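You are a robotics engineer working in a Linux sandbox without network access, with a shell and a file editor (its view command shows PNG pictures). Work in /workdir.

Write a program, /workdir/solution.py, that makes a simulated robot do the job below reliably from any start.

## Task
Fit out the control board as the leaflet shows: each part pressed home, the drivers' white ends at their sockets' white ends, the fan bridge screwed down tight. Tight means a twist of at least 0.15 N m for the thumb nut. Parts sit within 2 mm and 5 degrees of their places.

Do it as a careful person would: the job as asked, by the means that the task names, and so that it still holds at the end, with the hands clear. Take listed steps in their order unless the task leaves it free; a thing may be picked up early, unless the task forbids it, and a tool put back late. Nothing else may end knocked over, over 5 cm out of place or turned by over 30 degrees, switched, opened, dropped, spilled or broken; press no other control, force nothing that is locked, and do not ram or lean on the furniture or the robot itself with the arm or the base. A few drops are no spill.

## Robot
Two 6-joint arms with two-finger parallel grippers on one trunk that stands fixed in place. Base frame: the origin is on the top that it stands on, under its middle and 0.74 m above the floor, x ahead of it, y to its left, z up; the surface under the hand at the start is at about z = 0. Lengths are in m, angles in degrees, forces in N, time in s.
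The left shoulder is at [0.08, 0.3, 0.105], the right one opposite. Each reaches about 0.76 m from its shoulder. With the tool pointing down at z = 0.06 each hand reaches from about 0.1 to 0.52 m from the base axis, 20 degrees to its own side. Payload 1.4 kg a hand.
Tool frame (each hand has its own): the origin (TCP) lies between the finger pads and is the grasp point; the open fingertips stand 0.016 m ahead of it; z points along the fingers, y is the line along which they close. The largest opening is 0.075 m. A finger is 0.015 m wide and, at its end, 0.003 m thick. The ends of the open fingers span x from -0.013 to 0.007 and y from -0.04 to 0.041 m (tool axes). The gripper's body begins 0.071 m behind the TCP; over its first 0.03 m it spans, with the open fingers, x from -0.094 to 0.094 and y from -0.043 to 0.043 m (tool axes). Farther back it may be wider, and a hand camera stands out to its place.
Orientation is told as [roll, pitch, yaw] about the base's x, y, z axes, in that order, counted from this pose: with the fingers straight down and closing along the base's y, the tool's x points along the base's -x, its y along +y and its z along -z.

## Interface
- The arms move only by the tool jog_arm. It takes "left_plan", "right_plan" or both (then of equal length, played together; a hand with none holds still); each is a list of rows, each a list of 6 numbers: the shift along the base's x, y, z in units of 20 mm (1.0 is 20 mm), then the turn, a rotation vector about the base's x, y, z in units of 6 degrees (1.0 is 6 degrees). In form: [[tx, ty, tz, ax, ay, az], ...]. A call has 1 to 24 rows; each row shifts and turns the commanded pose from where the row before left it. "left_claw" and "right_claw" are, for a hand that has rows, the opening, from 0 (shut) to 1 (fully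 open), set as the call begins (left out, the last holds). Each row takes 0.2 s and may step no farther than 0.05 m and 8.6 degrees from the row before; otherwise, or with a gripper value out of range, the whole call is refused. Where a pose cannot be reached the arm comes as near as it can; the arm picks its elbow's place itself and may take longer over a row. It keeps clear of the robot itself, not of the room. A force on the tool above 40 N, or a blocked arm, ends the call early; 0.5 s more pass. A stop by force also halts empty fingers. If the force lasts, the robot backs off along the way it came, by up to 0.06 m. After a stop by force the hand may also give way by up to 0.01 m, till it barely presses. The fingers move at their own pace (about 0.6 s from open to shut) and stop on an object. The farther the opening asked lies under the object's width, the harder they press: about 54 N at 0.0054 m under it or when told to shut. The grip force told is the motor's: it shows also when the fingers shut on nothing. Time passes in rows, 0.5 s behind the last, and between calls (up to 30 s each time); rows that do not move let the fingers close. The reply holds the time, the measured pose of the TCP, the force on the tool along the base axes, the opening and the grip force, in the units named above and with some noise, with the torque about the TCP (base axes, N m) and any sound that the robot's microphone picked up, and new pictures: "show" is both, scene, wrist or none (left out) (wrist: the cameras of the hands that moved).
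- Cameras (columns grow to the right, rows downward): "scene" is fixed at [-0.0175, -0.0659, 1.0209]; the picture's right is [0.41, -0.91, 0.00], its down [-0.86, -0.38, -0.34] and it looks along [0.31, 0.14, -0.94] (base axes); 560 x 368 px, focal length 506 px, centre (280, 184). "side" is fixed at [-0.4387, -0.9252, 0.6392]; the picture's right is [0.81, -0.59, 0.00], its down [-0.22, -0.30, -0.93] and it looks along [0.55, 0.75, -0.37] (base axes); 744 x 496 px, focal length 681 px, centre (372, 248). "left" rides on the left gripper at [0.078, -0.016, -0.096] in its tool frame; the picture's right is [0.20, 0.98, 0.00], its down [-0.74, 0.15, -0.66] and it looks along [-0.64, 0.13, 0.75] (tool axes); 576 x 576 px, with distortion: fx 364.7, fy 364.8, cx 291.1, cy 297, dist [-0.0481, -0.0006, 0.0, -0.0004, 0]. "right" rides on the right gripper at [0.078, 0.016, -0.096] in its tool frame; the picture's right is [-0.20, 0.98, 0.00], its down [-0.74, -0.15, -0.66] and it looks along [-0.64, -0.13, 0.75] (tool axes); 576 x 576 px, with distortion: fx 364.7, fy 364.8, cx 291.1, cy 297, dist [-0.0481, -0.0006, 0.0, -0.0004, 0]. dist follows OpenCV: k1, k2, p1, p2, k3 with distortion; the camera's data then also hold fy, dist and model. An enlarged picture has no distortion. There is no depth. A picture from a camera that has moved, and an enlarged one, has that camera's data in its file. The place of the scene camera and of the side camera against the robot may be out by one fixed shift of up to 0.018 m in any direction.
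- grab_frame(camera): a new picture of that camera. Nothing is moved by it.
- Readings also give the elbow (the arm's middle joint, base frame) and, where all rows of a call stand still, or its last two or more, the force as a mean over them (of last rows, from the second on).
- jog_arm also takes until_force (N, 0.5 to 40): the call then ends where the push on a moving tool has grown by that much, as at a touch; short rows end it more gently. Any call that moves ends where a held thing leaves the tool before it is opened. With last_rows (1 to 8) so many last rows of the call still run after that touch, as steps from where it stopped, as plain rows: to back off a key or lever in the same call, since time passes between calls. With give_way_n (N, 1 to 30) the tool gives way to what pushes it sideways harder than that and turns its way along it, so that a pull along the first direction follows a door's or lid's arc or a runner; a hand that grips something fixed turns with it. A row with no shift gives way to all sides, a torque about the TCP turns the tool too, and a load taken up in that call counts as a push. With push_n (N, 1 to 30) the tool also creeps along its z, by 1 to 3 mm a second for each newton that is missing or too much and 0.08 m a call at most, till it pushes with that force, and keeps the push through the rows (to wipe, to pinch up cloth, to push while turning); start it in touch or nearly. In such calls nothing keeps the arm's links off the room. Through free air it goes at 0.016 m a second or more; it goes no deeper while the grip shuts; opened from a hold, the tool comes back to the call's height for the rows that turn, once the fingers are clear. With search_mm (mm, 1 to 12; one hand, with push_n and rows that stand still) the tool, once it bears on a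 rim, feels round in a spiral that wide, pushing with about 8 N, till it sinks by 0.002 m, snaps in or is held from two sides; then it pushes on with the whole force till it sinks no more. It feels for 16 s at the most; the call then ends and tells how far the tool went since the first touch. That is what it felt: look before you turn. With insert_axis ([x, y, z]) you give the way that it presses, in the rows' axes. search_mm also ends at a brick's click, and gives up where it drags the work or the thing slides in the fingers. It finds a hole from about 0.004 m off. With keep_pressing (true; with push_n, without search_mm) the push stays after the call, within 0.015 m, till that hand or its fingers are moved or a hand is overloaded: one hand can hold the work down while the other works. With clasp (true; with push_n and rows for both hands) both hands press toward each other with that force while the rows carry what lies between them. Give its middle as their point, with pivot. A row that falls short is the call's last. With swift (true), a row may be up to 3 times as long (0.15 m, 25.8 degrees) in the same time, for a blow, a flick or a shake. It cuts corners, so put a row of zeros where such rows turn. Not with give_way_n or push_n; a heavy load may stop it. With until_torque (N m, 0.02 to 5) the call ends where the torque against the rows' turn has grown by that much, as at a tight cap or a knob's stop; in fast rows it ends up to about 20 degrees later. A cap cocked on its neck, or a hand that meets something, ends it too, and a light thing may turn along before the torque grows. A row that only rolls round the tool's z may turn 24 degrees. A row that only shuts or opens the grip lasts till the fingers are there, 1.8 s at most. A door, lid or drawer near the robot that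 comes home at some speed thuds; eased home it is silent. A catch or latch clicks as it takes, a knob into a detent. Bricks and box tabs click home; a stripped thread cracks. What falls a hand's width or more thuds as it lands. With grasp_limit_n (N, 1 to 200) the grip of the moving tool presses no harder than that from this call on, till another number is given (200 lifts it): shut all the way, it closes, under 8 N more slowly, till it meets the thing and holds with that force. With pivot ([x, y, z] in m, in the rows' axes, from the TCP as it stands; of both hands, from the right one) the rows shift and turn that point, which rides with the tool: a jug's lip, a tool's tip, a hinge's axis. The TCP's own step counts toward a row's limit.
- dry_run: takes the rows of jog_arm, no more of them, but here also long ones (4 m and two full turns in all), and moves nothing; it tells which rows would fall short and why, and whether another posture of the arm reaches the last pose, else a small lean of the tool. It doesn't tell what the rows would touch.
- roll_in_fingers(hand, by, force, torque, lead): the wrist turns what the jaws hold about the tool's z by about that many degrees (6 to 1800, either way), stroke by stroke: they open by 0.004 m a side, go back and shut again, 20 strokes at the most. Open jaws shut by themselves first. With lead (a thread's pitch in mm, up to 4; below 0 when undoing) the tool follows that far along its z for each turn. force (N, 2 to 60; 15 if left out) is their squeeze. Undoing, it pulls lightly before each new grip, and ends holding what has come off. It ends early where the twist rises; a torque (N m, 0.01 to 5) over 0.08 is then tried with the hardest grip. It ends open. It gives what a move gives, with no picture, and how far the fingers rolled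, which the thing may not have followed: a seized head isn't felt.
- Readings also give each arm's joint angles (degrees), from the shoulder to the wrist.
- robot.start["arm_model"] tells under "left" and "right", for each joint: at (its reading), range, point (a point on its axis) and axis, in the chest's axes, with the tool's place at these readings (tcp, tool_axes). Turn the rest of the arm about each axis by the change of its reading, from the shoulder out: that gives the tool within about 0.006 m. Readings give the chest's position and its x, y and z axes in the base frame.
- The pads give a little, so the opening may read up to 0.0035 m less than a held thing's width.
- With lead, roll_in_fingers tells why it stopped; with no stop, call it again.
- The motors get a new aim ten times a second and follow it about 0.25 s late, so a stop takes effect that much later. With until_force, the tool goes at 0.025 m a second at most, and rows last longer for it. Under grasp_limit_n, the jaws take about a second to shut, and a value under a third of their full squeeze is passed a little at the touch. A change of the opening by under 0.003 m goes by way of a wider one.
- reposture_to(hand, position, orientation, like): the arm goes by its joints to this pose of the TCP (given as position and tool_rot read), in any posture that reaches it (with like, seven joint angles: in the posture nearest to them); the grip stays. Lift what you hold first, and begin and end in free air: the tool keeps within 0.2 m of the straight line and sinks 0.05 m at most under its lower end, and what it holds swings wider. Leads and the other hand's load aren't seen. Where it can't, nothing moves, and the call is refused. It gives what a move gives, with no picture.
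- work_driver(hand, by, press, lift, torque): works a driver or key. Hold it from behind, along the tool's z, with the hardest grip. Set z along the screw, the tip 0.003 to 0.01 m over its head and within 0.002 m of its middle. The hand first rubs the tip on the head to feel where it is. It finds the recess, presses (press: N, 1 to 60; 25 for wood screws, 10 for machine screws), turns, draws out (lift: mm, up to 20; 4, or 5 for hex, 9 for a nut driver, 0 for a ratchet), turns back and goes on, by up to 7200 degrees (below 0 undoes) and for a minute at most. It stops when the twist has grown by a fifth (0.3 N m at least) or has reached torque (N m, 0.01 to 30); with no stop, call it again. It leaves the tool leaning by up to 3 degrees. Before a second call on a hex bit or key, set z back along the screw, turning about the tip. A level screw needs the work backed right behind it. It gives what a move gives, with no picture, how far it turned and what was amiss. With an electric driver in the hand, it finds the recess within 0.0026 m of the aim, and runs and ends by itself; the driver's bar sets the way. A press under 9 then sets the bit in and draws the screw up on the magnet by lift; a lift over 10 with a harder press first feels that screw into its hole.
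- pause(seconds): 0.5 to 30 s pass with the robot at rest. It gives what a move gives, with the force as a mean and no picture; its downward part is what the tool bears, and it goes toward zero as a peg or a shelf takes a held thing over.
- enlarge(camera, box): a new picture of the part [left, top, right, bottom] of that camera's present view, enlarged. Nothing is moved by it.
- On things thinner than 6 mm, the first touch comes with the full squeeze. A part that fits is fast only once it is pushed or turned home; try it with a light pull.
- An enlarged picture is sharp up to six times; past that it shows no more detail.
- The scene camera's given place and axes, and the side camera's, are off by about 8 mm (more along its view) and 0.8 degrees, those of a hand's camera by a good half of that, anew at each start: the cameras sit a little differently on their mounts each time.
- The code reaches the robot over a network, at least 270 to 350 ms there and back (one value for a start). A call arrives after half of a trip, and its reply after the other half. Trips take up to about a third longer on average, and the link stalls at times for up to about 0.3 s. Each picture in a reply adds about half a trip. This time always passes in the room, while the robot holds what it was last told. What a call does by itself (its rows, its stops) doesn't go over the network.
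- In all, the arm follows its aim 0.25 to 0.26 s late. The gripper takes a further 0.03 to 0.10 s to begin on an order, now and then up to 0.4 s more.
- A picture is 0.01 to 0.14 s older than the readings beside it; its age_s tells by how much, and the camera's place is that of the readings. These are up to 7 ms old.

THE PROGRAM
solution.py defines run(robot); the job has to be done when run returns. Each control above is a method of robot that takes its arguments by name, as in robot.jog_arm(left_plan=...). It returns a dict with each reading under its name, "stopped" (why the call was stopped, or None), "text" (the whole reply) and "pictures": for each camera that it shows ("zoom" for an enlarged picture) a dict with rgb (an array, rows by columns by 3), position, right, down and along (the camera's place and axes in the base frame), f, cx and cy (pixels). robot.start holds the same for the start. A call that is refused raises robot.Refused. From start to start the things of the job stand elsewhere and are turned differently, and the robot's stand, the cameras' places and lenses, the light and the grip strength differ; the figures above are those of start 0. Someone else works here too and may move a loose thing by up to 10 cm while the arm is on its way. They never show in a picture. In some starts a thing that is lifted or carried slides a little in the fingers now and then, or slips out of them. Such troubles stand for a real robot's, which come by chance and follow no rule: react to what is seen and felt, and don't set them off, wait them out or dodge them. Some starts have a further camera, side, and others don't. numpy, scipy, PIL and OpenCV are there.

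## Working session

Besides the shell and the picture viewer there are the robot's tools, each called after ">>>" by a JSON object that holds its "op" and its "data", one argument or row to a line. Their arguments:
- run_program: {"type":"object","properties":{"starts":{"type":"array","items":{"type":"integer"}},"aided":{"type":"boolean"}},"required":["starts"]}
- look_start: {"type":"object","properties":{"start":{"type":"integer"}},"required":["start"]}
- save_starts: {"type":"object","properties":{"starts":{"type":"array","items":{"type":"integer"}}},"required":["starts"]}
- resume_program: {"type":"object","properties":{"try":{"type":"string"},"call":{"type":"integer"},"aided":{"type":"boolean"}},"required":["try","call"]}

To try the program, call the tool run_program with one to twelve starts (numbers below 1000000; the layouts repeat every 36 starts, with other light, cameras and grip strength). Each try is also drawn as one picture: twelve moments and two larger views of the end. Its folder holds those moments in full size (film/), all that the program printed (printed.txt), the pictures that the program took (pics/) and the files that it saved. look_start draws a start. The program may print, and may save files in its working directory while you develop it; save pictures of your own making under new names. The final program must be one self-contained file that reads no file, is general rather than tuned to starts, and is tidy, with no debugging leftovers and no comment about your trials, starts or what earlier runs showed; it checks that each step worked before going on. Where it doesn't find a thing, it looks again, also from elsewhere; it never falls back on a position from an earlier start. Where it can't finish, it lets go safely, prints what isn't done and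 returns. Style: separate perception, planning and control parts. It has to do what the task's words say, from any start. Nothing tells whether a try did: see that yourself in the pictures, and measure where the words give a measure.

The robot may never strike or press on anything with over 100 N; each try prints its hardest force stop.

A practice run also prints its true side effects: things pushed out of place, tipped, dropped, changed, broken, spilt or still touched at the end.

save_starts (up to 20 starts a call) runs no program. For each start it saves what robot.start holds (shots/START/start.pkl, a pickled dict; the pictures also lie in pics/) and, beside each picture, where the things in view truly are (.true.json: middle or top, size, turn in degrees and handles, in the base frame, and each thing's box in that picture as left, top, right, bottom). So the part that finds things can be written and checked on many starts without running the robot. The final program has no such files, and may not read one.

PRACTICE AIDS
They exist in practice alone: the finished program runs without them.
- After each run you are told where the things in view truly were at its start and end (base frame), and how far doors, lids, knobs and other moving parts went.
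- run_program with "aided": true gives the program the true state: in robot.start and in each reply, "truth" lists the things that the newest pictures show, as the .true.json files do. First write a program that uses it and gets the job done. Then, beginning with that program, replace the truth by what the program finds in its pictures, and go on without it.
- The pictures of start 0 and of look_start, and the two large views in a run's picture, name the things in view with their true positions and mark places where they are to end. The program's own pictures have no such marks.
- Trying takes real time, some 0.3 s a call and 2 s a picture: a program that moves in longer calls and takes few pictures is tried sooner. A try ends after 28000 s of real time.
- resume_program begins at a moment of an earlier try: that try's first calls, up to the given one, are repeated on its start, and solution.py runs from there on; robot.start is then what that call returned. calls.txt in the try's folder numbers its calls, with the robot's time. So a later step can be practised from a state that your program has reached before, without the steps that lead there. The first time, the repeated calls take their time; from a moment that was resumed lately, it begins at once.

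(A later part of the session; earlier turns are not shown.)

```bash
cd /workdir; cat src/60_control.py src/70_eyes.py
```

```text
# ======================================================================================
# Control: the arms
# ======================================================================================

class Setback(Exception):
    """A step did not go as planned and has to be tried afresh."""


class Arm:
    """One arm: its readings, its command, and moves that allow for the friction in its joints."""
    ROW = np.array([20.0, 20.0, 20.0, 6.0, 6.0, 6.0])
    PLAY = np.array([0.15, 0.05, 0.05, 0.05, 0.05, 0.05])
    FRICTION = np.array([0.42, 0.74, 0.62, 0.42, 0.5, 0.42])
    STEP_ERROR = np.array([0.15, 0.2, 0.18, 0.1, 0.1, 0.1])
    STIFFNESS = np.array([80.0, 80.0, 80.0, 40.0, 10.0, 10.0])  # N m per radian

    def __init__(self, robot, side, terrain):
        self.robot, self.side = robot, side
        start = robot.start
        self.lens = start["pictures"][side]
        self.kinematics = Kinematics(start["arm_model"][side], np.array(start["chest position"]))
        self.model = ArmModel(self.kinematics, inv(self.told_tool(start)) @ camera_pose(self.lens))
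        self.reach = Reach(self.model, terrain)
        self.q, self.play, self.trim = self.kinematics.joints(self.told_tool(start)), np.zeros(6), np.eye(4)
        self.aim, self.in_step = self.q, False
        self.lead = {-1: -self.FRICTION, 1: self.FRICTION.copy()}
        self.load, self.held, self.gripped = None, np.eye(4), 0.0  # the part in the fingers, its pose there, their gap
        self.take(start)

    # Readings

    def told_tool(self, reply):
        turn = Rotation.from_euler("xyz", reply[self.side + "_tool_rot"], degrees=True).as_matrix()
        return pose(np.array(reply[self.side + "_position"]) * 1000, turn @ DOWN)

    def note(self, told_tool):
        q = self.kinematics.joints(told_tool)
        self.play, self.q = np.clip(self.play + (q - self.q) / self.PLAY, -1, 1), q

    def take(self, reply):
        self.note(self.told_tool(reply))
        self.gap = reply[self.side + "_finger_gap"] * 1000
        return reply

    @property
    def tool(self):
        return self.trim @ self.model.tool(self.q, self.play)

    @property
    def carried(self):
        return self.tool @ self.held

    def joints_for(self, tool):
        q = self.model.joints(inv(self.trim) @ tool, self.play)
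        if self.kinematics.margin(q) < -3:
            raise Setback(f"the {self.side} arm can't reach there")
        return q

    def view(self, point=None, radius=0.0):
        """A picture of the whole field of the hand's camera, or enlarged round a point."""
        box = np.array([0, 0, 576, 576])
        if point is not None:
            local = apply(inv(self.tool @ self.model.mount), point)
            half = np.clip(self.lens["f"] * radius / local[2], 48, 288)
            slopes = local[:2] / local[2]
            middle = self.lens["f"] * slopes * (1 - 0.048 * slopes @ slopes) + (self.lens["cx"], self.lens["cy"])
            box = np.tile(np.round(np.clip(middle, half, 576 - half) - half), 2) + np.repeat([0, np.floor(2 * half)], 2)
        picture = self.robot.enlarge(camera=self.side, box=[int(v) for v in np.clip(box, 0, 576)])["pictures"]["zoom"]
        self.note(camera_pose(picture) @ inv(self.model.told_mount))
        return View(picture, self.tool @ self.model.mount)

    def blockers(self):
        """What of the hand stands in its camera's way."""
        return [(gripper_shape(round(self.gap)), self.tool)] + ([(self.load.kind.shape, self.carried)] if self.load else [])

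    # Commands

    def call(self, control, **arguments):
        try:
            return self.take(getattr(self.robot, control)(**arguments))
        except self.robot.Refused as refusal:
            raise Setback(f"the {self.side} arm refused: {refusal}") from None

    def jog(self, path, opening=None):
        """Commands the joints along a path, a row or more for each point of it."""
        path = [self.aim, *np.clip(path, self.kinematics.range[:, 0] + 0.3, self.kinematics.range[:, 1] - 0.3)]
        path = np.concatenate([resample(np.array(pair), self.kinematics, 1.12)[1:] for pair in zip(path[:-1], path[1:])])
        claw = {} if opening is None else {self.side + "_claw": float(np.clip(opening / FULL_OPENING, 0, 1))}
        for first in range(0, len(path), 24):
            tools = [self.kinematics.forward(q) for q in [self.aim, *path[first:first + 24]]]
            rows = [(difference(b, a) / self.ROW).round(7).tolist() for a, b in zip(tools[:-1], tools[1:])]
            reply = self.call("jog_arm", **{self.side + "_plan": rows}, **claw)
            self.aim = path[first:first + 24][-1]
            if reply["stopped"] or "out of reach" in reply["text"]:
                self.aim, self.in_step = self.q, False
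                raise Setback(f"the {self.side} arm stopped early: {reply['stopped'] or 'out of reach'}")
        return reply

    def restart(self):
        """Goes by the joints to where it stands; after that the command is exactly known again."""
        q = np.clip(self.q, self.kinematics.range[:, 0] + 2, self.kinematics.range[:, 1] - 2)
        tool = self.kinematics.forward(q)
        angles = Rotation.from_matrix(tool[:3, :3] @ DOWN).as_euler("xyz", degrees=True)
        self.in_step = True
        self.call("reposture_to", hand=self.side, position=(tool[:3, 3] / 1000).tolist(), orientation=angles.tolist(),
                  like=np.insert(q, 2, 0.0).tolist())
        self.aim = q

    def slack(self):
        """The command's lead on the joints at which they have no urge either way."""
        return (self.lead[1] + self.lead[-1]) / 2

    def follow(self, way, pace=1.0, opening=None, dwell=2):
        """Moves along joint waypoints, leading each joint by its friction, and then relaxes."""
        path = resample(np.array(way), self.kinematics, pace, ease=np.abs(way[-1] - way[0]).max() > 3)
        ways, leads = np.zeros(6), []
        for move in np.diff(path, axis=0):
            ways = np.where(np.abs(move) > 0.02, np.sign(move), ways)
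            leads.append(np.select([ways > 0, ways < 0], [self.lead[1], self.lead[-1]], self.slack()))
        commands = path[1:] + leads
        self.jog([*commands, *[commands[-1]] * dwell, path[-1] + self.slack()], opening)

    def glide(self, tool, pace=0.3):
        """Moves the tool along a straight line."""
        start = self.tool
        step = difference(tool, start)
        count = int(np.linalg.norm(step[:3]) / 10) + 1
        self.follow([self.q] + [self.joints_for(nudged(start, step * (k + 1) / count)) for k in range(count)], pace)

    def rise(self, shift, pace=0.3):
        """Shifts the tool as nearly as the arm can."""
        self.follow([self.q] + [self.reach.lifted(self.q, shift * share) for share in (0.25, 0.5, 0.75, 1)], pace, dwell=1)

    def nudge(self, step):
        """Turns the joints by small amounts, and learns from how far they went."""
        before = self.q
        self.follow([before, before + step])
        for joint in np.flatnonzero(np.abs(step) > 0.02):
            way = int(np.sign(step[joint]))
            lead = self.lead[way][joint] + np.clip(0.4 * (before[joint] + step[joint] - self.q[joint]), -0.1, 0.1)
            self.lead[way][joint] = way * np.clip(way * lead, 0.45 * self.FRICTION[joint], 1.5 * self.FRICTION[joint])

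    def settle(self, tool, tolerance, point=(0, 0, 0), rounds=5):
        """Brings a point of the tool to its goal with as few and as light joints as will do; tells if it is there."""
        tolerance = np.asarray(tolerance, float)
        for remaining in range(rounds, -1, -1):
            now = self.tool @ pose(point)
            error = difference(tool @ pose(point), now) / tolerance
            if np.abs(error).max() <= 1 or not remaining:
                return np.abs(error).max() <= 1
            J = self.kinematics.jacobian(self.q + self.model.errors[:6], now[:3, 3]) / tolerance[:, None]
            options = []
            for used in itertools.product((0.0, 1.0), repeat=6):
                A = J * used
                step = np.linalg.solve(A.T @ A + 0.01 * np.eye(6), A.T @ error)
                options.append((np.sum((error - A @ step) ** 2) + np.sum((A * self.STEP_ERROR) ** 2) + 1e6 * (not any(used)), step))
            self.nudge(min(options, key=lambda option: option[0])[1])

    def raised(self, tool, height):
        """The pose from which the shoulder alone brings the tool down by this height to the one given."""
        q = self.joints_for(tool)
        q[1] += height / self.kinematics.jacobian(q, tool[:3, 3])[2, 1]
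        return self.trim @ self.model.tool(q, self.play)

    def lower(self, level):
        """Lowers the tool to a level, or till it rests lightly on something, by the shoulder alone."""
        rate = self.kinematics.jacobian(self.q, self.tool[:3, 3])[2, 1]
        command, way = self.q + self.slack(), -np.sign(rate)
        command[1] = self.q[1] + way * 0.7 * self.FRICTION[1]
        for attempt in range(4):
            above, before = self.tool[2, 3] - level, self.q[1]
            if above < 0.5:
                break
            command[1] -= 0.9 * min(above, 2.5 if attempt else np.inf) / rate
            self.jog([*np.linspace(self.aim, command, int(above / 2.5) + 2)[1:], command])
            if way * (command[1] - self.q[1]) > self.FRICTION[1] + 0.6 and abs(self.q[1] - before) < 0.15 + (not attempt) * 9:
                break

    def push(self, force, point):
        """Bears down on a point with so many newtons; tells whether a part was heard to snap home."""
        lever = np.degrees(self.kinematics.jacobian(self.q, point)[2]) / 1000
        command = self.q + self.slack() - np.degrees(force * lever / self.STIFFNESS)
        return "snap" in self.jog([(self.aim + command) / 2, command, command, command])["text"]

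    def relax(self, opening=None):
        """Lets go of any push, and sets the fingers."""
        self.jog(np.linspace(self.aim, self.q + self.slack(), 4)[[1, 2, 3]] if opening is None else [self.q + self.slack()] * 3, opening)

    def roll(self, **options):
        reply = self.call("roll_in_fingers", hand=self.side, **options)
        self.aim, self.in_step = self.q, False
        return reply


class Trunk:
    """Both arms; it takes them through free air."""

    def __init__(self, robot, bench):
        self.bench = bench
        self.arms = [Arm(robot, side, bench.terrain) for side in ("left", "right")]
        self.body = [box_between(pose(), (-55, -55, 0), (55, 55, 95)), box_between(pose((0, 0, 60), rot(EY * -19)), (-25, -25, 0), (20, 25, 600)),
                     box_between(pose(), (-150, -260, 0), (0, 260, 150))]
        for arm in self.arms:
            foot = pose((*arm.kinematics.base[:2], 0))
            self.body += [box_between(foot, (-45, -45, 0), (55, 45, 140)), box_between(foot, (-40, -103, 0), (40, 103, 6))]

    def other(self, arm):
        return self.arms[arm is self.arms[0]]

    def nearest(self, point):
        """The arms, first the one that suits a point best."""
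        return sorted(self.arms, key=lambda arm: 70 * self.is_parked(arm) - 2 * arm.reach.side * point[1])

    def parking(self, arm):
        return arm.kinematics.joints(pose((270, 420 * arm.reach.side, 170), rot(EZ * 25 * arm.reach.side) @ DOWN))

    def is_parked(self, arm):
        return np.abs(arm.q - self.parking(arm)).max() < 5

    def boxes(self, arm, without=(), parked=True):
        """Everything besides the terrain that this arm has to keep clear of."""
        other = self.other(arm)
        return self.bench.boxes([*without, arm.load]) + self.body + other.reach.bulk(self.parking(other) if parked else other.q)

    def park(self, arm):
        if not self.is_parked(arm):
            self.move(arm, self.parking(arm))

    def travel(self, arm, goal, opening=None):
        """Takes an arm to these joints, after the other has got out of the way."""
        self.park(self.other(arm))
        self.move(arm, goal, opening)

    def move(self, arm, goal, opening=None):
        hand = arm.reach.hand(max(arm.gap, opening or 0), load=arm.load and (arm.load.kind.shape, arm.held))
        try:
            if not arm.in_step:
                arm.restart()
            way = arm.reach.route(arm.q, goal, hand, self.boxes(arm, parked=False))
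            if way is None:
                raise Setback(f"no clear way for the {arm.side} arm")
            arm.trim = np.eye(4)
            arm.follow(way, 0.8 if arm.load else 1.0, opening, dwell=1)
        except Setback:
            arm.reach.shunned.append(goal)
            raise


# ======================================================================================
# Looking: taking the hands' cameras to where they see what is needed
# ======================================================================================

class Eyes:
    """Keeps the knowledge of the arms and of the bench up to date."""

    def __init__(self, trunk):
        self.trunk, self.bench = trunk, trunk.bench
        self.calibration = Calibration([arm.model for arm in trunk.arms])

    # The arms and the board

    def calibrate(self):
        for arm in self.trunk.arms:
            view = arm.view()
            view.camera = arm.model.mount
            fit = fit_gripper(view, round(arm.gap))
            if fit.support > 0.3:
                self.calibration.add_mount(arm.model, fit)
        for arm in self.trunk.arms:
            seen, tried = 0, []
            while seen < 9 and len(tried) < 18:
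                with suppress(Setback):
                    seen += self.sight_board(arm, seen, tried)
            if seen < 5:
                raise Setback("the board was not found")

    def sight_board(self, arm, seen, tried):
        """Looks at the board from where that teaches most; tells whether it was seen."""
        calibration, model = self.calibration, arm.model
        tried.append(arm.q + 360)
        ahead = pose((350, 70 * (0, 0, 1, -1)[len(tried) % 4], BOARD_HEIGHT))
        expected = ahead if calibration.board is None else calibration.board
        distances = (340,) if seen == 0 else (260, 340) if seen < 3 else (190, 260, 340)
        tools, sights = arm.reach.viewpoints(expected[:3, 3], distances, self.trunk.boxes(arm), 40 if seen < 3 else 20)
        options = [(q, sight) for q, sight in zip(model.rough_joints(tools), sights) if np.abs(q - tried).max(1).min() > 15]

        def worth(option):
            q, sight = option
            far = np.abs(q - arm.q).max()
            if seen == 0:
                return -200 * sight[2] - 0.2 * far
            return np.linalg.slogdet(calibration.doubt(model, q))[1] - (far / (25 * seen + 10)) ** 2

        if not options:
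            return False
        tried[-1] = max(options[::len(options) // 250 + 1], key=worth)[0]
        self.trunk.travel(arm, tried[-1])
        doubt = 99 if calibration.board is None else 2.5 * np.sqrt(np.trace(calibration.doubt(model, arm.q)[:3, :3]))
        view = arm.view(expected[:3, 3], 115 + 1.5 * doubt)
        guesses = [expected] * (calibration.board is not None) + board_by_colour(view, expected[:3, 3])
        fit = find_board(view, guesses, doubt, arm.blockers())
        if fit:
            calibration.add_board(model, arm.q, arm.play, view.camera, fit)
            self.bench.fixtures[BOARD] = calibration.board
        return fit is not None

    # The whole bench

    def survey(self, near=None, kinds=(*SMALL_KINDS, BRIDGE)):
        """Looks over the bench, round a point first if one is given, till no part of these kinds is missing."""
        visited = []
        for sweep in range(3):
            interest = np.float32(WORK_AREA)
            if near is not None:
                interest *= 0.03 + np.exp(-0.5 * np.sum((CELLS - near[:2]) ** 2, axis=2) / 80 ** 2)
            charts = []
            for _ in range(14):
                with suppress(Setback):
                    arm = self.look_from_afar(interest, visited)
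                    charts.append(Chart(arm.view(), self.robot_blockers(arm)))
                    interest[grown(charts[-1].shown, -14)] = 0
                    self.find_large_things(charts)
                    self.find_small_parts(arm, charts[-1], thorough=near is not None or sweep > 0)
                    self.bench.terrain.take(charts, self.bench.outlines())
                unseen = np.sum((interest > 0) & ~self.bench.terrain.paper) / WORK_AREA.sum()
                if not any(map(self.bench.missing, kinds)) and (near is not None or sweep or unseen < 0.1):
                    return
                if unseen < 0.015:
                    break

    def robot_blockers(self, arm):
        boxes = [box for each in self.trunk.arms for box in each.reach.limb_boxes(each.q, 32)[:1]] + self.trunk.body[:2]
        return arm.blockers() + box_blockers(boxes)

    def look_from_afar(self, interest, visited):
        """Takes a camera to where it sees most of what is of interest, not from where it has been."""
        busy = [arm for arm in self.trunk.arms if not self.trunk.is_parked(arm)][-1:] or self.trunk.arms[:1]
        dense = cv2.GaussianBlur(interest[::5, ::5], (0, 0), 6, borderType=cv2.BORDER_CONSTANT)
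        dense *= np.where(CELLS[::5, ::5, 1] * busy[0].reach.side > -30, 1.0, 0.2) * (interest[::5, ::5] > 0)
        target = np.r_[CELLS[::5, ::5][np.unravel_index(dense.argmax(), dense.shape)], 0]
        wanted = interest[::10, ::10] > 0
        points, weights = at_level(0)[::10, ::10][wanted], interest[::10, ::10][wanted]
        interest[grown(hull_of(target[None]), 20)] = 0
        arm = self.trunk.nearest(target)[0]
        tools, _ = arm.reach.viewpoints(np.minimum(target, (470, 999, 0)), (220, 250, 285, 320), self.trunk.boxes(arm), 14)
        if not len(tools):
            raise Setback("no place to look from")
        tools = tools[::len(tools) // 300 + 1]
        lens = {**arm.lens, "f": 0.93 * arm.lens["f"]}
        view = View(lens, arm.model.mount)
        clear, worth = clear_pixels(view, [(gripper_shape(FULL_OPENING), np.eye(4))]), []
        clear = cv2.erode(np.uint8(clear), np.ones((5, 5)), borderValue=0) > 0
        joints = arm.model.rough_joints(tools)
        for tool, q in zip(tools, joints):
            view.camera = tool @ arm.model.mount
            again = sum(np.linalg.norm(view.camera[:3, 3] - eye) < 60 for eye in visited)
            worth.append((weights @ in_sight(view, clear, points) + 1e-3) / (1 + again) / (1 + np.abs(q - arm.q).max() / 400))
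        visited.append((tools[np.argmax(worth)] @ arm.model.mount)[:3, 3])
        self.trunk.travel(arm, joints[np.argmax(worth)], FULL_OPENING)
        return arm

    def find_large_things(self, charts):
        for shape, material in ((PAD, "pink"), (STAND, "metal")):
            if shape not in self.bench.fixtures and (fit := find_flat(charts, shape, material)):
                self.bench.fixtures[shape] = pose((*fit.pose[:2, 3], 0), rot(EZ * heading_of(fit.pose)))
        if self.bench.missing(BRIDGE) and (fit := find_flat(charts, BRIDGE.shape, BRIDGE.colour)):
            self.bench.add(Part(BRIDGE, fit.pose, np.linalg.inv(fit.information)))

    def find_small_parts(self, arm, chart, thorough):
        """Takes an enlarged picture of each spot in a chart that may be a missing part."""
        bench, tried = self.bench, []
        for kind in SMALL_KINDS:
            alike = [BOARD] if kind is PLUG and not thorough else [s for s in BOARD.solids if s.material in ("green", "brass")]
            while bench.missing(kind):
                known = [part.corners for part in bench.parts] + [apply(bench.board, each.corners) for each in alike]
                seeds = [seed for seed in chart.seeds(kind, known) if all(np.linalg.norm(seed - other) > 7 for other in tried)]
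                if not seeds:
                    break
                tried.append(seeds[0])
                view = arm.view(seeds[0], 36)
                middle = sample(view.rgb, view.pixels(seeds[0] + np.mgrid[-9:10, -9:10, :1].T[0]))
                kinds = [k for k in SMALL_KINDS if k is kind or kind.colour and k.colour and likeness(middle, k.colour).mean() > 0.08]
                sightings = identify([(view, arm.blockers() + bench.blockers(seeds[0]))], kinds, seeds[0])
                sightings = [each for each in sightings if all(np.linalg.norm(each.part.middle - p.middle) > 9 for p in bench.parts)]
                if sightings and sightings[0].support > 0.55 and sightings[0].evidence > 38:
                    bench.ground(sightings[0].part)
                    bench.add(sightings[0].part)

    # One part

    def close_views(self, part):
        """Enlarged views (view, blockers) of a part from near by, each from another side."""
        centre, size = part.middle, part.kind.shape.reach
        for arm in self.trunk.nearest(centre):
            boxes = self.trunk.boxes(arm, [part]) + [box_between(pose(centre * (1, 1, 0)), (-size, -size, 0), (size, size, centre[2] + 20))]
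            tools, sights = arm.reach.viewpoints(centre, (170, 200, 235, 280) if size < 40 else (220, 260, 300), boxes, 12)
            joints = arm.model.rough_joints(tools)
            cost = (np.degrees(np.arccos(-sights[:, 2])) / 12 - 2.7) ** 2 + np.linalg.norm(tools[:, :3, 3] - centre, axis=1) / 70
            for _ in range(min(len(tools), 4)):
                k = np.argmin(cost + np.abs(joints - arm.q).max(1) / 40)
                cost = cost + 12 * np.maximum(sights @ sights[k] - 0.55, 0)
                with suppress(Setback):
                    self.trunk.travel(arm, joints[k], FULL_OPENING)
                    yield arm.view(centre, size + 16), arm.blockers() + self.bench.blockers(centre, [part])

    def inspect(self, part):
        """Makes sure of a loose part's pose; if it is gone, it is forgotten and looked for."""
        views, best = [], None
        for sight in itertools.islice(self.close_views(part), 4):
            views.append(sight)
            if len(part.kind.rests) > 1:
                sightings = identify(views, [part.kind], part.middle)
            else:
                start = track(sight[0], part.kind, part.pose, belief(5, 5), sight[1], 14).pose
                sightings = [fit_in_views(views[::-1], part.kind, start)]
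            best = sightings[0] if sightings[0].support > 0.5 else None
            if best is None:
                views = []
                if sightings[0].support < 0.25:
                    break
                continue
            shift, turn = np.linalg.norm(offset_from(part.kind, best.part.pose, part.pose).reshape(2, 3), axis=1)
            if lead_of(sightings) > 30 and (len(views) > 1 or shift < 8 and turn < 10):
                break
        if best is None:
            self.lose(part, part.middle)
            raise Setback(f"the {part.kind.name} is not where it was")
        part.pose, part.covariance = best.part.pose, best.part.covariance
        self.bench.ground(part)
        self.bench.terrain.take([], [part.corners])

    def lose(self, part, near):
        self.bench.parts.remove(part)
        self.bench.last_seen[part.kind] = near

    def refit(self, arm, part):
        """Brings a part's pose up to date from where the arm stands; tells whether it was seen."""
        view = arm.view(part.middle, part.kind.shape.reach + 12)
        prior = np.linalg.inv(loosened(part.covariance, 1.2, 0.7))
        fit = track(view, part.kind, part.pose, prior, arm.blockers() + self.bench.blockers(part.middle, [part]))
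        if fit.support > 0.5:
            part.pose, part.covariance = fit.pose, np.linalg.inv(fit.information)
        return fit.support > 0.5

    def measure_load(self, arm, view=None):
        """Finds how the load sits in the fingers; tells whether it was seen."""
        kind, fresh = arm.load.kind, view is None
        view = copy(arm.view(apply(arm.carried, kind.shape.centre), kind.shape.reach + 8) if fresh else view)
        view.camera, hand = arm.model.mount, [(gripper_shape(round(arm.gap)), np.eye(4))]
        loose = belief((1.5, 2, 1.2), (1.5, 4, 3))
        fit = track(view, kind, arm.held, loose, hand, 6)
        if not fresh and np.all(np.abs(difference(fit.pose, arm.held)) < (0.8, 0.5, 0.8, 1.5, 2.5, 1.5)):
            fit = fit_shape(view, kind.shape, fit.pose, belief((0.5, 0.2, 0.5), (0.5, 1.5, 0.5)), 1.0, hand, expected=arm.held)
        if fit.support > 0.4:
            arm.held = fit.pose
        return fit.support > 0.4

    def register(self, arm, point, radius):
        """Trims the arm's pose by a view of the board round a point, and measures any load in it; gives the view."""
        view = arm.view(point, radius)
        if arm.load and not self.measure_load(arm, view):
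            raise Setback(f"the {arm.load.kind.name} can't be made out in the fingers")
        blockers = arm.blockers() + self.bench.blockers(point, [arm.load, BOARD])
        fit = fit_shape(view, BOARD, self.bench.board, belief(1.5, 0.3), 3.0, blockers)
        if fit.support < 0.6:
            fit = max(fit, fit_shape(view, BOARD, self.bench.board, belief(3, 0.5), 7.0, blockers), key=lambda each: each.evidence)
        if fit.support < 0.45:
            raise Setback("the board can't be made out")
        arm.trim = self.bench.board @ inv(fit.pose) @ arm.trim
        view.camera = arm.tool @ arm.model.mount
        return view

    def check_seat(self, arm, part, seat):
        """Sees how a part sits in its place: its offset (shift, turn), or None if it isn't there."""
        kind = part.kind
        view = self.register(arm, seat[:3, 3], kind.shape.reach + 25)
        blockers = arm.blockers() + self.bench.blockers(seat[:3, 3], [part])
        fits = [fit_shape(view, kind.shape, shifted(seat, EZ * share * kind.pins), belief((0.5, 0.5, 3), 3), 2.5, blockers)
                for share in (0, 0.4, 0.8)]
        fit = max(fits, key=lambda each: each.evidence)
        if fit.support < 0.5:
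            return None
        part.pose, part.covariance = fit.pose, np.linalg.inv(fit.information)
        return offset_from(kind, fit.pose, seat)
```

```bash
cd /workdir; cat src/74_hands.py src/80_job.py
```

```text
# ======================================================================================
# Handling: taking parts, setting them down and putting them home
# ======================================================================================

PUSHES = (10, 16, 22, 27, 31)
NUT_PITCH, NUT_TORQUE = 0.8, 0.25


def clear_height(tool, part):
    """How far a tool at a part has to rise for its fingertips to be well over it."""
    return part.corners[:, 2].max() - apply(tool, [(-6, 0, 16), (6, 0, 16)])[:, 2].min() + 16


class Hands:
    """The steps of the work; each one checks its outcome and raises a Setback if that is amiss."""

    def __init__(self, eyes):
        self.eyes, self.trunk, self.bench = eyes, eyes.trunk, eyes.bench

    def costs(self, arm, tools, opening, without=()):
        return arm.reach.costs(tools, arm.reach.hand(opening), self.trunk.boxes(arm, without))

    # Taking and setting down

    def reach_round(self, part, move):
        """Brings the open fingers round a part."""
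        arm, opening, part.pose = self.trunk.arms[move.arm], move.width + move.spare, move.source
        goal = part.pose @ move.grasp
        way_up = unit(EZ - goal[:3, 1] * goal[2, 1])
        height = clear_height(goal, part)
        self.trunk.travel(arm, arm.joints_for(shifted(goal, way_up * height)), opening)
        if not self.eyes.refit(arm, part):
            raise Setback(f"the {part.kind.name} is no longer where it was")
        seen = part.pose
        self.bench.ground(part)
        arm.trim = part.pose @ inv(seen) @ arm.trim
        planned, goal = goal, part.pose @ move.grasp
        if np.any(np.array(pose_gap(goal, planned)) > 4) and np.isinf(self.costs(arm, shifted(goal, 2 * EZ)[None], opening, [part])):
            raise Setback(f"the {part.kind.name} has shifted")
        fine = min(move.spare / 12, 0.8)
        over = shifted(goal, way_up * (height - 11))
        arm.glide(over)
        arm.settle(over, (2.5 * fine, 2.5 * fine, 3, 1.5, 1.5, 2), rounds=2)
        ready = arm.raised(goal, 3.0)
        arm.glide(ready, 0.15)
        arm.settle(ready, (fine, fine, 1.8, 1.2, 1.2, 1.5), rounds=3)
        tips_low = apply(goal, [(-6.3, 0, 15.5), (6.2, 0, 15)])[:, 2].min() < part.corners[:, 2].min() + 1.8
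        arm.lower(goal[2, 3] - 1.2 * tips_low)
        return arm

    def pick(self, part, move):
        arm = self.reach_round(part, move)
        for _ in range(2):
            with suppress(Setback):
                arm.relax(0.0)
                break
        if not move.width - 4.5 < arm.gap < move.width + 2:
            arm.relax(move.width + move.spare)
            raise Setback(f"the {part.kind.name} was not gripped")
        arm.load, arm.held, arm.gripped = part, inv(arm.tool) @ part.pose, arm.gap
        arm.rise(EZ * 32)
        if not self.eyes.measure_load(arm):
            raise Setback(f"the {part.kind.name} can't be made out in the fingers")
        return arm

    def let_go(self, arm, spare):
        """Opens the fingers and draws them up and away."""
        part, part.pose = arm.load, arm.carried
        part.covariance = np.linalg.inv(belief(2, 3))
        arm.load = None
        arm.relax(arm.gap + 1 + spare)
        arm.rise(EZ * clear_height(arm.tool, part))

    def set_down(self, arm, target=None):
        """Sets the load down at the target, or else wherever it can rest."""
        part = arm.load
        spots = free_spots(self.trunk.boxes(arm), self.bench.terrain, arm.tool[:3, 3], part.kind.shape.reach)
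        targets = [resting_pose(part.kind, spot, up, heading) for up in part.kind.rests for spot in spots for heading in range(0, 360, 20)]
        targets = np.array([part.pose] + targets + ([] if target is None else [target]))
        costs = self.costs(arm, pose(2.5 * EZ) @ targets @ inv(arm.held), arm.gap + RELEASE_OPENING)
        costs[0] = min(costs[0] + 12, 99)
        if target is not None:
            costs[:-1] += 10 + 10 * np.linalg.norm(targets[:-1, 2, :3] - target[2, :3], axis=1)
        target = targets[costs.argmin()]
        self.trunk.travel(arm, arm.joints_for(shifted(target @ inv(arm.held), EZ * 26)))
        self.eyes.measure_load(arm)
        goal = target @ inv(arm.held)
        ready = arm.raised(goal, 5.0)
        arm.glide(ready, 0.2)
        arm.settle(ready, (3, 3, 2.5, 0.8, 0.8, 3), rounds=3)
        arm.lower(goal[2, 3] - 1.5)
        self.let_go(arm, 8)
        self.bench.ground(part)

    # Putting home

    def line_up(self, arm, seat):
        """Brings the load's pins, or its holes, just over their place."""
        kind = arm.load.kind
        entry = shifted(seat, EZ * kind.pins)
        turn = min(1.2, 25 / kind.shape.reach)
        for attempt in range(7):
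            self.eyes.register(arm, entry[:3, 3], kind.shape.reach + 22)
            goal = arm.raised(entry @ inv(arm.held), 3.5)
            tip = apply(arm.held, EZ * kind.shape.lo[:, 2].min())
            tolerance = np.array([0.3, 0.3, 1.2, 2 * turn / 1.5, 2 * turn / 1.5, turn]) * (1.4 + 0.3 * max(attempt - 2, 0))
            if arm.settle(goal, tolerance, tip, rounds=0):
                return
            if pose_gap(arm.tool, goal)[0] > 4:
                arm.glide(shifted(goal, EZ * 1.5), 0.15)
            arm.settle(goal, tolerance / 1.4, tip)
        raise Setback(f"the {kind.name} could not be lined up")

    def insert(self, arm, seat):
        """Puts the load into its place as far as the hand can follow; tells whether it snapped home."""
        part, kind = arm.load, arm.load.kind
        seats, heights = like_poses(kind, seat), np.arange(0, kind.pins - 1.4, 0.75)
        costs = np.array([self.costs(arm, pose(EZ * (height + 1)) @ seats @ inv(arm.held), arm.gap + 2) + height for height in heights])
        costs += np.nan_to_num(np.abs(arm.model.rough_joints(seats @ inv(arm.held))[:, 5])) / 60
        if np.isinf(costs.min()):
            raise Setback(f"the {kind.name} sits badly in the fingers")
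        seat = seats[costs.min(0).argmin()]
        floor = heights[np.isfinite(costs[:, costs.min(0).argmin()])][0]
        self.trunk.travel(arm, arm.joints_for(shifted(seat @ inv(arm.held), EZ * (kind.pins + 16))))
        for _ in range(4):
            self.line_up(arm, seat)
            snapped = (self.slip_on if kind in (BRIDGE, NUT) else self.push_in)(arm, seat, floor)
            if snapped is not None:
                arm.relax()
                return snapped
            arm.rise(EZ * 9, 0.15)
        raise Setback(f"the {kind.name} would not go in")

    def push_in(self, arm, seat, floor):
        """Pushes the load in, no lower than the floor; None if it missed, else whether it snapped home."""
        kind = arm.load.kind
        arm.lower(arm.tool[2, 3] - (arm.carried[2, 3] - seat[2, 3]) + max(kind.pins - 3, floor))
        for force in PUSHES:
            if floor and arm.carried[2, 3] - seat[2, 3] < floor + 0.3:
                break
            if arm.push(force, arm.carried[:3, 3]):
                return True
            if force == PUSHES[0] and arm.carried[2, 3] - seat[2, 3] > kind.pins - 2.5:
                self.eyes.register(arm, seat[:3, 3], kind.shape.reach + 22)
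                if arm.carried[2, 3] - seat[2, 3] > kind.pins - 0.9:
                    return None
        return False

    def slip_on(self, arm, seat, floor):
        """Lowers the load over its studs; None if it missed."""
        kind = arm.load.kind
        arm.lower(arm.tool[2, 3] - (arm.carried[2, 3] - seat[2, 3]) + kind.pins - 4.5)
        self.eyes.register(arm, seat[:3, 3], kind.shape.reach + 22)
        ends = apply(arm.carried, [(x, 0, 0) for x in (POST_X if kind is BRIDGE else [0])])
        if ends[:, 2].max() - seat[2, 3] > kind.pins - 0.9:
            return None
        if kind is BRIDGE:
            arm.glide(seat @ inv(arm.held), 0.1)
            arm.push(4, arm.carried[:3, 3])
        return False

    def hover(self, part, seat):
        """Brings shut fingertips over a part that stands in its place; gives the arm and the tool's pose on the part."""
        top = apply(seat, EZ * part.kind.shape.hi[:, 2].max())
        turns = np.array(list(itertools.product(range(0, 360, 15), (-15, 0, 15))))
        rotations = [seat[:3, :3] @ rot(EZ * heading) @ rot(EY * lean) @ DOWN for heading, lean in turns]
        tools = np.array([pose(top, R) @ pose((0.8, 0, -16)) for R in rotations])
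        liking = np.abs(turns[:, 1]) / 5 + np.cos(np.radians(turns[:, 0])) ** 2
        costs = np.array([self.costs(arm, tools, 0.0, [part]) + liking + 2 * self.trunk.is_parked(arm) for arm in self.trunk.arms])
        side, k = np.unravel_index(costs.argmin(), costs.shape)
        if np.isinf(costs[side, k]):
            raise Setback(f"the {part.kind.name} can't be reached from above")
        arm = self.trunk.arms[side]
        self.trunk.travel(arm, arm.joints_for(shifted(tools[k], EZ * (part.kind.pins + 22))), 0.0)
        return arm, tools[k]

    def press(self, arm, part, tool):
        """Presses a part home with the fingertips."""
        tip = np.array([-0.8, 0, 16])
        goal = shifted(tool, apply(part.pose, EZ * part.kind.shape.hi[:, 2].max()) - apply(tool, tip))
        ready = arm.raised(goal, 4.0)
        arm.glide(ready, 0.2)
        arm.settle(ready, (0.8, 0.8, 2, 3, 3, 5), tip, rounds=3)
        arm.lower(goal[2, 3] - 1.5)
        snapped = any(arm.push(force, apply(arm.tool, tip)) for force in PUSHES)
        arm.relax()
        arm.rise(EZ * 26)
        return snapped

    # After a setback

    def back_off(self, arm):
        if arm.load and abs(arm.gap - arm.gripped) > 3.5:
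            self.eyes.lose(arm.load, arm.carried[:3, 3])
            arm.load = None
        for _ in range(2):
            with suppress(Setback):
                arm.relax()
                if arm.tool[2, 3] < 85:
                    arm.rise(EZ * 35, 0.2)
                break

    def recover(self):
        """Gets both hands empty and into free air."""
        for arm in self.trunk.arms:
            if not self.trunk.is_parked(arm) or arm.load:
                self.back_off(arm)
            for _ in range(4):
                if arm.load:
                    try:
                        self.set_down(arm)
                    except Setback:
                        self.back_off(arm)


# ======================================================================================
# The job
# ======================================================================================

def stands_in(part, seat):
    """Whether a part has entered its place."""
    offset = offset_from(part.kind, part.pose, seat)
    return np.hypot(*offset[:2]) < 2.5 and offset[2] < part.kind.pins + 0.5 and np.linalg.norm(offset[3:5]) < 14


def is_seated(offset):
    return offset is not None and np.linalg.norm(offset[:3]) < 1.5 and np.linalg.norm(offset[3:5]) < 4


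class Job:
    def __init__(self, robot):
        self.bench = Bench()
        self.trunk = Trunk(robot, self.bench)
        self.eyes = Eyes(self.trunk)
        self.hands = Hands(self.eyes)
        self.undone = [name for step in STEPS for name, _, _ in step]

    def carry_out(self):
        """Does the leaflet's steps in their order, up to one that can't be done."""
        self.eyes.calibrate()
        self.eyes.survey()
        for step in STEPS:
            for name, kind, place in 2 * step:
                if name in self.undone and self.fit(name, kind, self.bench.board @ pose(place)):
                    self.undone.remove(name)
            if any(name in self.undone for name, _, _ in step):
                return

    def fit(self, name, kind, seat):
        """Brings a part of this kind home, move by move; tells whether that worked."""
        part = None
        for _ in range(12):
            try:
                while self.bench.last_seen:
                    lost, near = self.bench.last_seen.popitem()
                    self.eyes.survey(near, [lost])
                if not self.bench.loose(kind):
                    self.eyes.survey(seat[:3, 3], [kind])
                if not self.bench.loose(kind):
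                    print(f"{name}: no {kind.name} was found")
                    return False
                if part not in self.bench.loose(kind):
                    part = min(self.bench.loose(kind), key=lambda each: not stands_in(each, seat) and (
                        300 * each.setbacks + np.linalg.norm(each.middle - seat[:3, 3])))
                if self.advance(part, seat):
                    part.home = True
                    return True
            except Setback as setback:
                print(f"{name}: {setback}; trying again")
                self.hands.recover()
                if part is not None:
                    part.setbacks, part = part.setbacks + 1, None
        return False

    def advance(self, part, seat):
        """Makes the next move of a part; tells whether it is home now."""
        self.eyes.inspect(part)
        if stands_in(part, seat) and part.kind is not BRIDGE:
            return self.press_home(part, seat)
        others = [other for other in self.bench.loose() if other is not part]
        target = bounding_boxes(part.kind.shape, seat)
        hindering = [other for other in others if box_gaps(other.corners[None], np.zeros(len(other.corners)), target, 9).min() < 4]
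        move = None if hindering else self.plan(part, lambda planner: planner.toward(part.pose, seat))
        if move is None:
            self.make_room(hindering or others, part, seat)
            return False
        arm = self.hands.pick(part, move)
        if not move.final:
            self.hands.set_down(arm, move.target)
            return False
        snapped = self.hands.insert(arm, seat)
        if part.kind is NUT:
            return self.screw_down(arm, part, seat)
        self.hands.let_go(arm, RELEASE_OPENING)
        offset = self.eyes.check_seat(arm, part, seat)
        if is_seated(offset) and (snapped or part.kind is BRIDGE):
            return True
        if offset is None or part.kind is BRIDGE or not stands_in(part, seat):
            raise Setback(f"the {part.kind.name} does not sit in its place")
        return self.press_home(part, seat)

    def plan(self, part, wanted):
        """The move that a planner gives for a part, with the fingers opened less if there is no other way."""
        boxes = [self.trunk.boxes(arm, [part]) for arm in self.trunk.arms]
        spots = free_spots(boxes[0], self.bench.terrain, part.middle, part.kind.shape.reach)
        for spare in (SPARE_OPENING, RELEASE_OPENING):
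            move = wanted(MovePlanner([arm.reach for arm in self.trunk.arms], part.kind, boxes, spots, spare))
            if move is not None:
                return move
        return None

    def make_room(self, others, part, seat):
        """Sets aside the loose part that lies nearest to a part or to its place."""
        def distance(other):
            return min(np.linalg.norm(other.middle - point) for point in (part.middle, seat[:3, 3])) - other.kind.shape.reach

        for other in sorted(others, key=distance):
            if distance(other) < 45 + part.kind.shape.reach:
                self.eyes.inspect(other)
                move = self.plan(other, lambda planner: planner.aside(other.pose))
                if move is not None:
                    return self.hands.set_down(self.hands.pick(other, move), move.target)
        raise Setback(f"there is no way to take the {part.kind.name}")

    def press_home(self, part, seat):
        arm, tool = self.hands.hover(part, seat)
        offset = self.eyes.check_seat(arm, part, seat)
        for _ in range(2):
            if offset is None or not stands_in(part, seat):
                break
            self.hands.press(arm, part, tool)
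            offset = self.eyes.check_seat(arm, part, seat)
            if is_seated(offset):
                return True
        raise Setback(f"the {part.kind.name} did not go home")


def run(robot):
    job = Job(robot)
    try:
        job.carry_out()
    except Setback as setback:
        print(f"Stopped: {setback}")
    finally:
        job.hands.recover()
        for arm in job.trunk.arms:
            with suppress(Setback):
                job.trunk.park(arm)
        print("Not done: " + ", ".join(job.undone) if job.undone else "The board is fitted out.")
```

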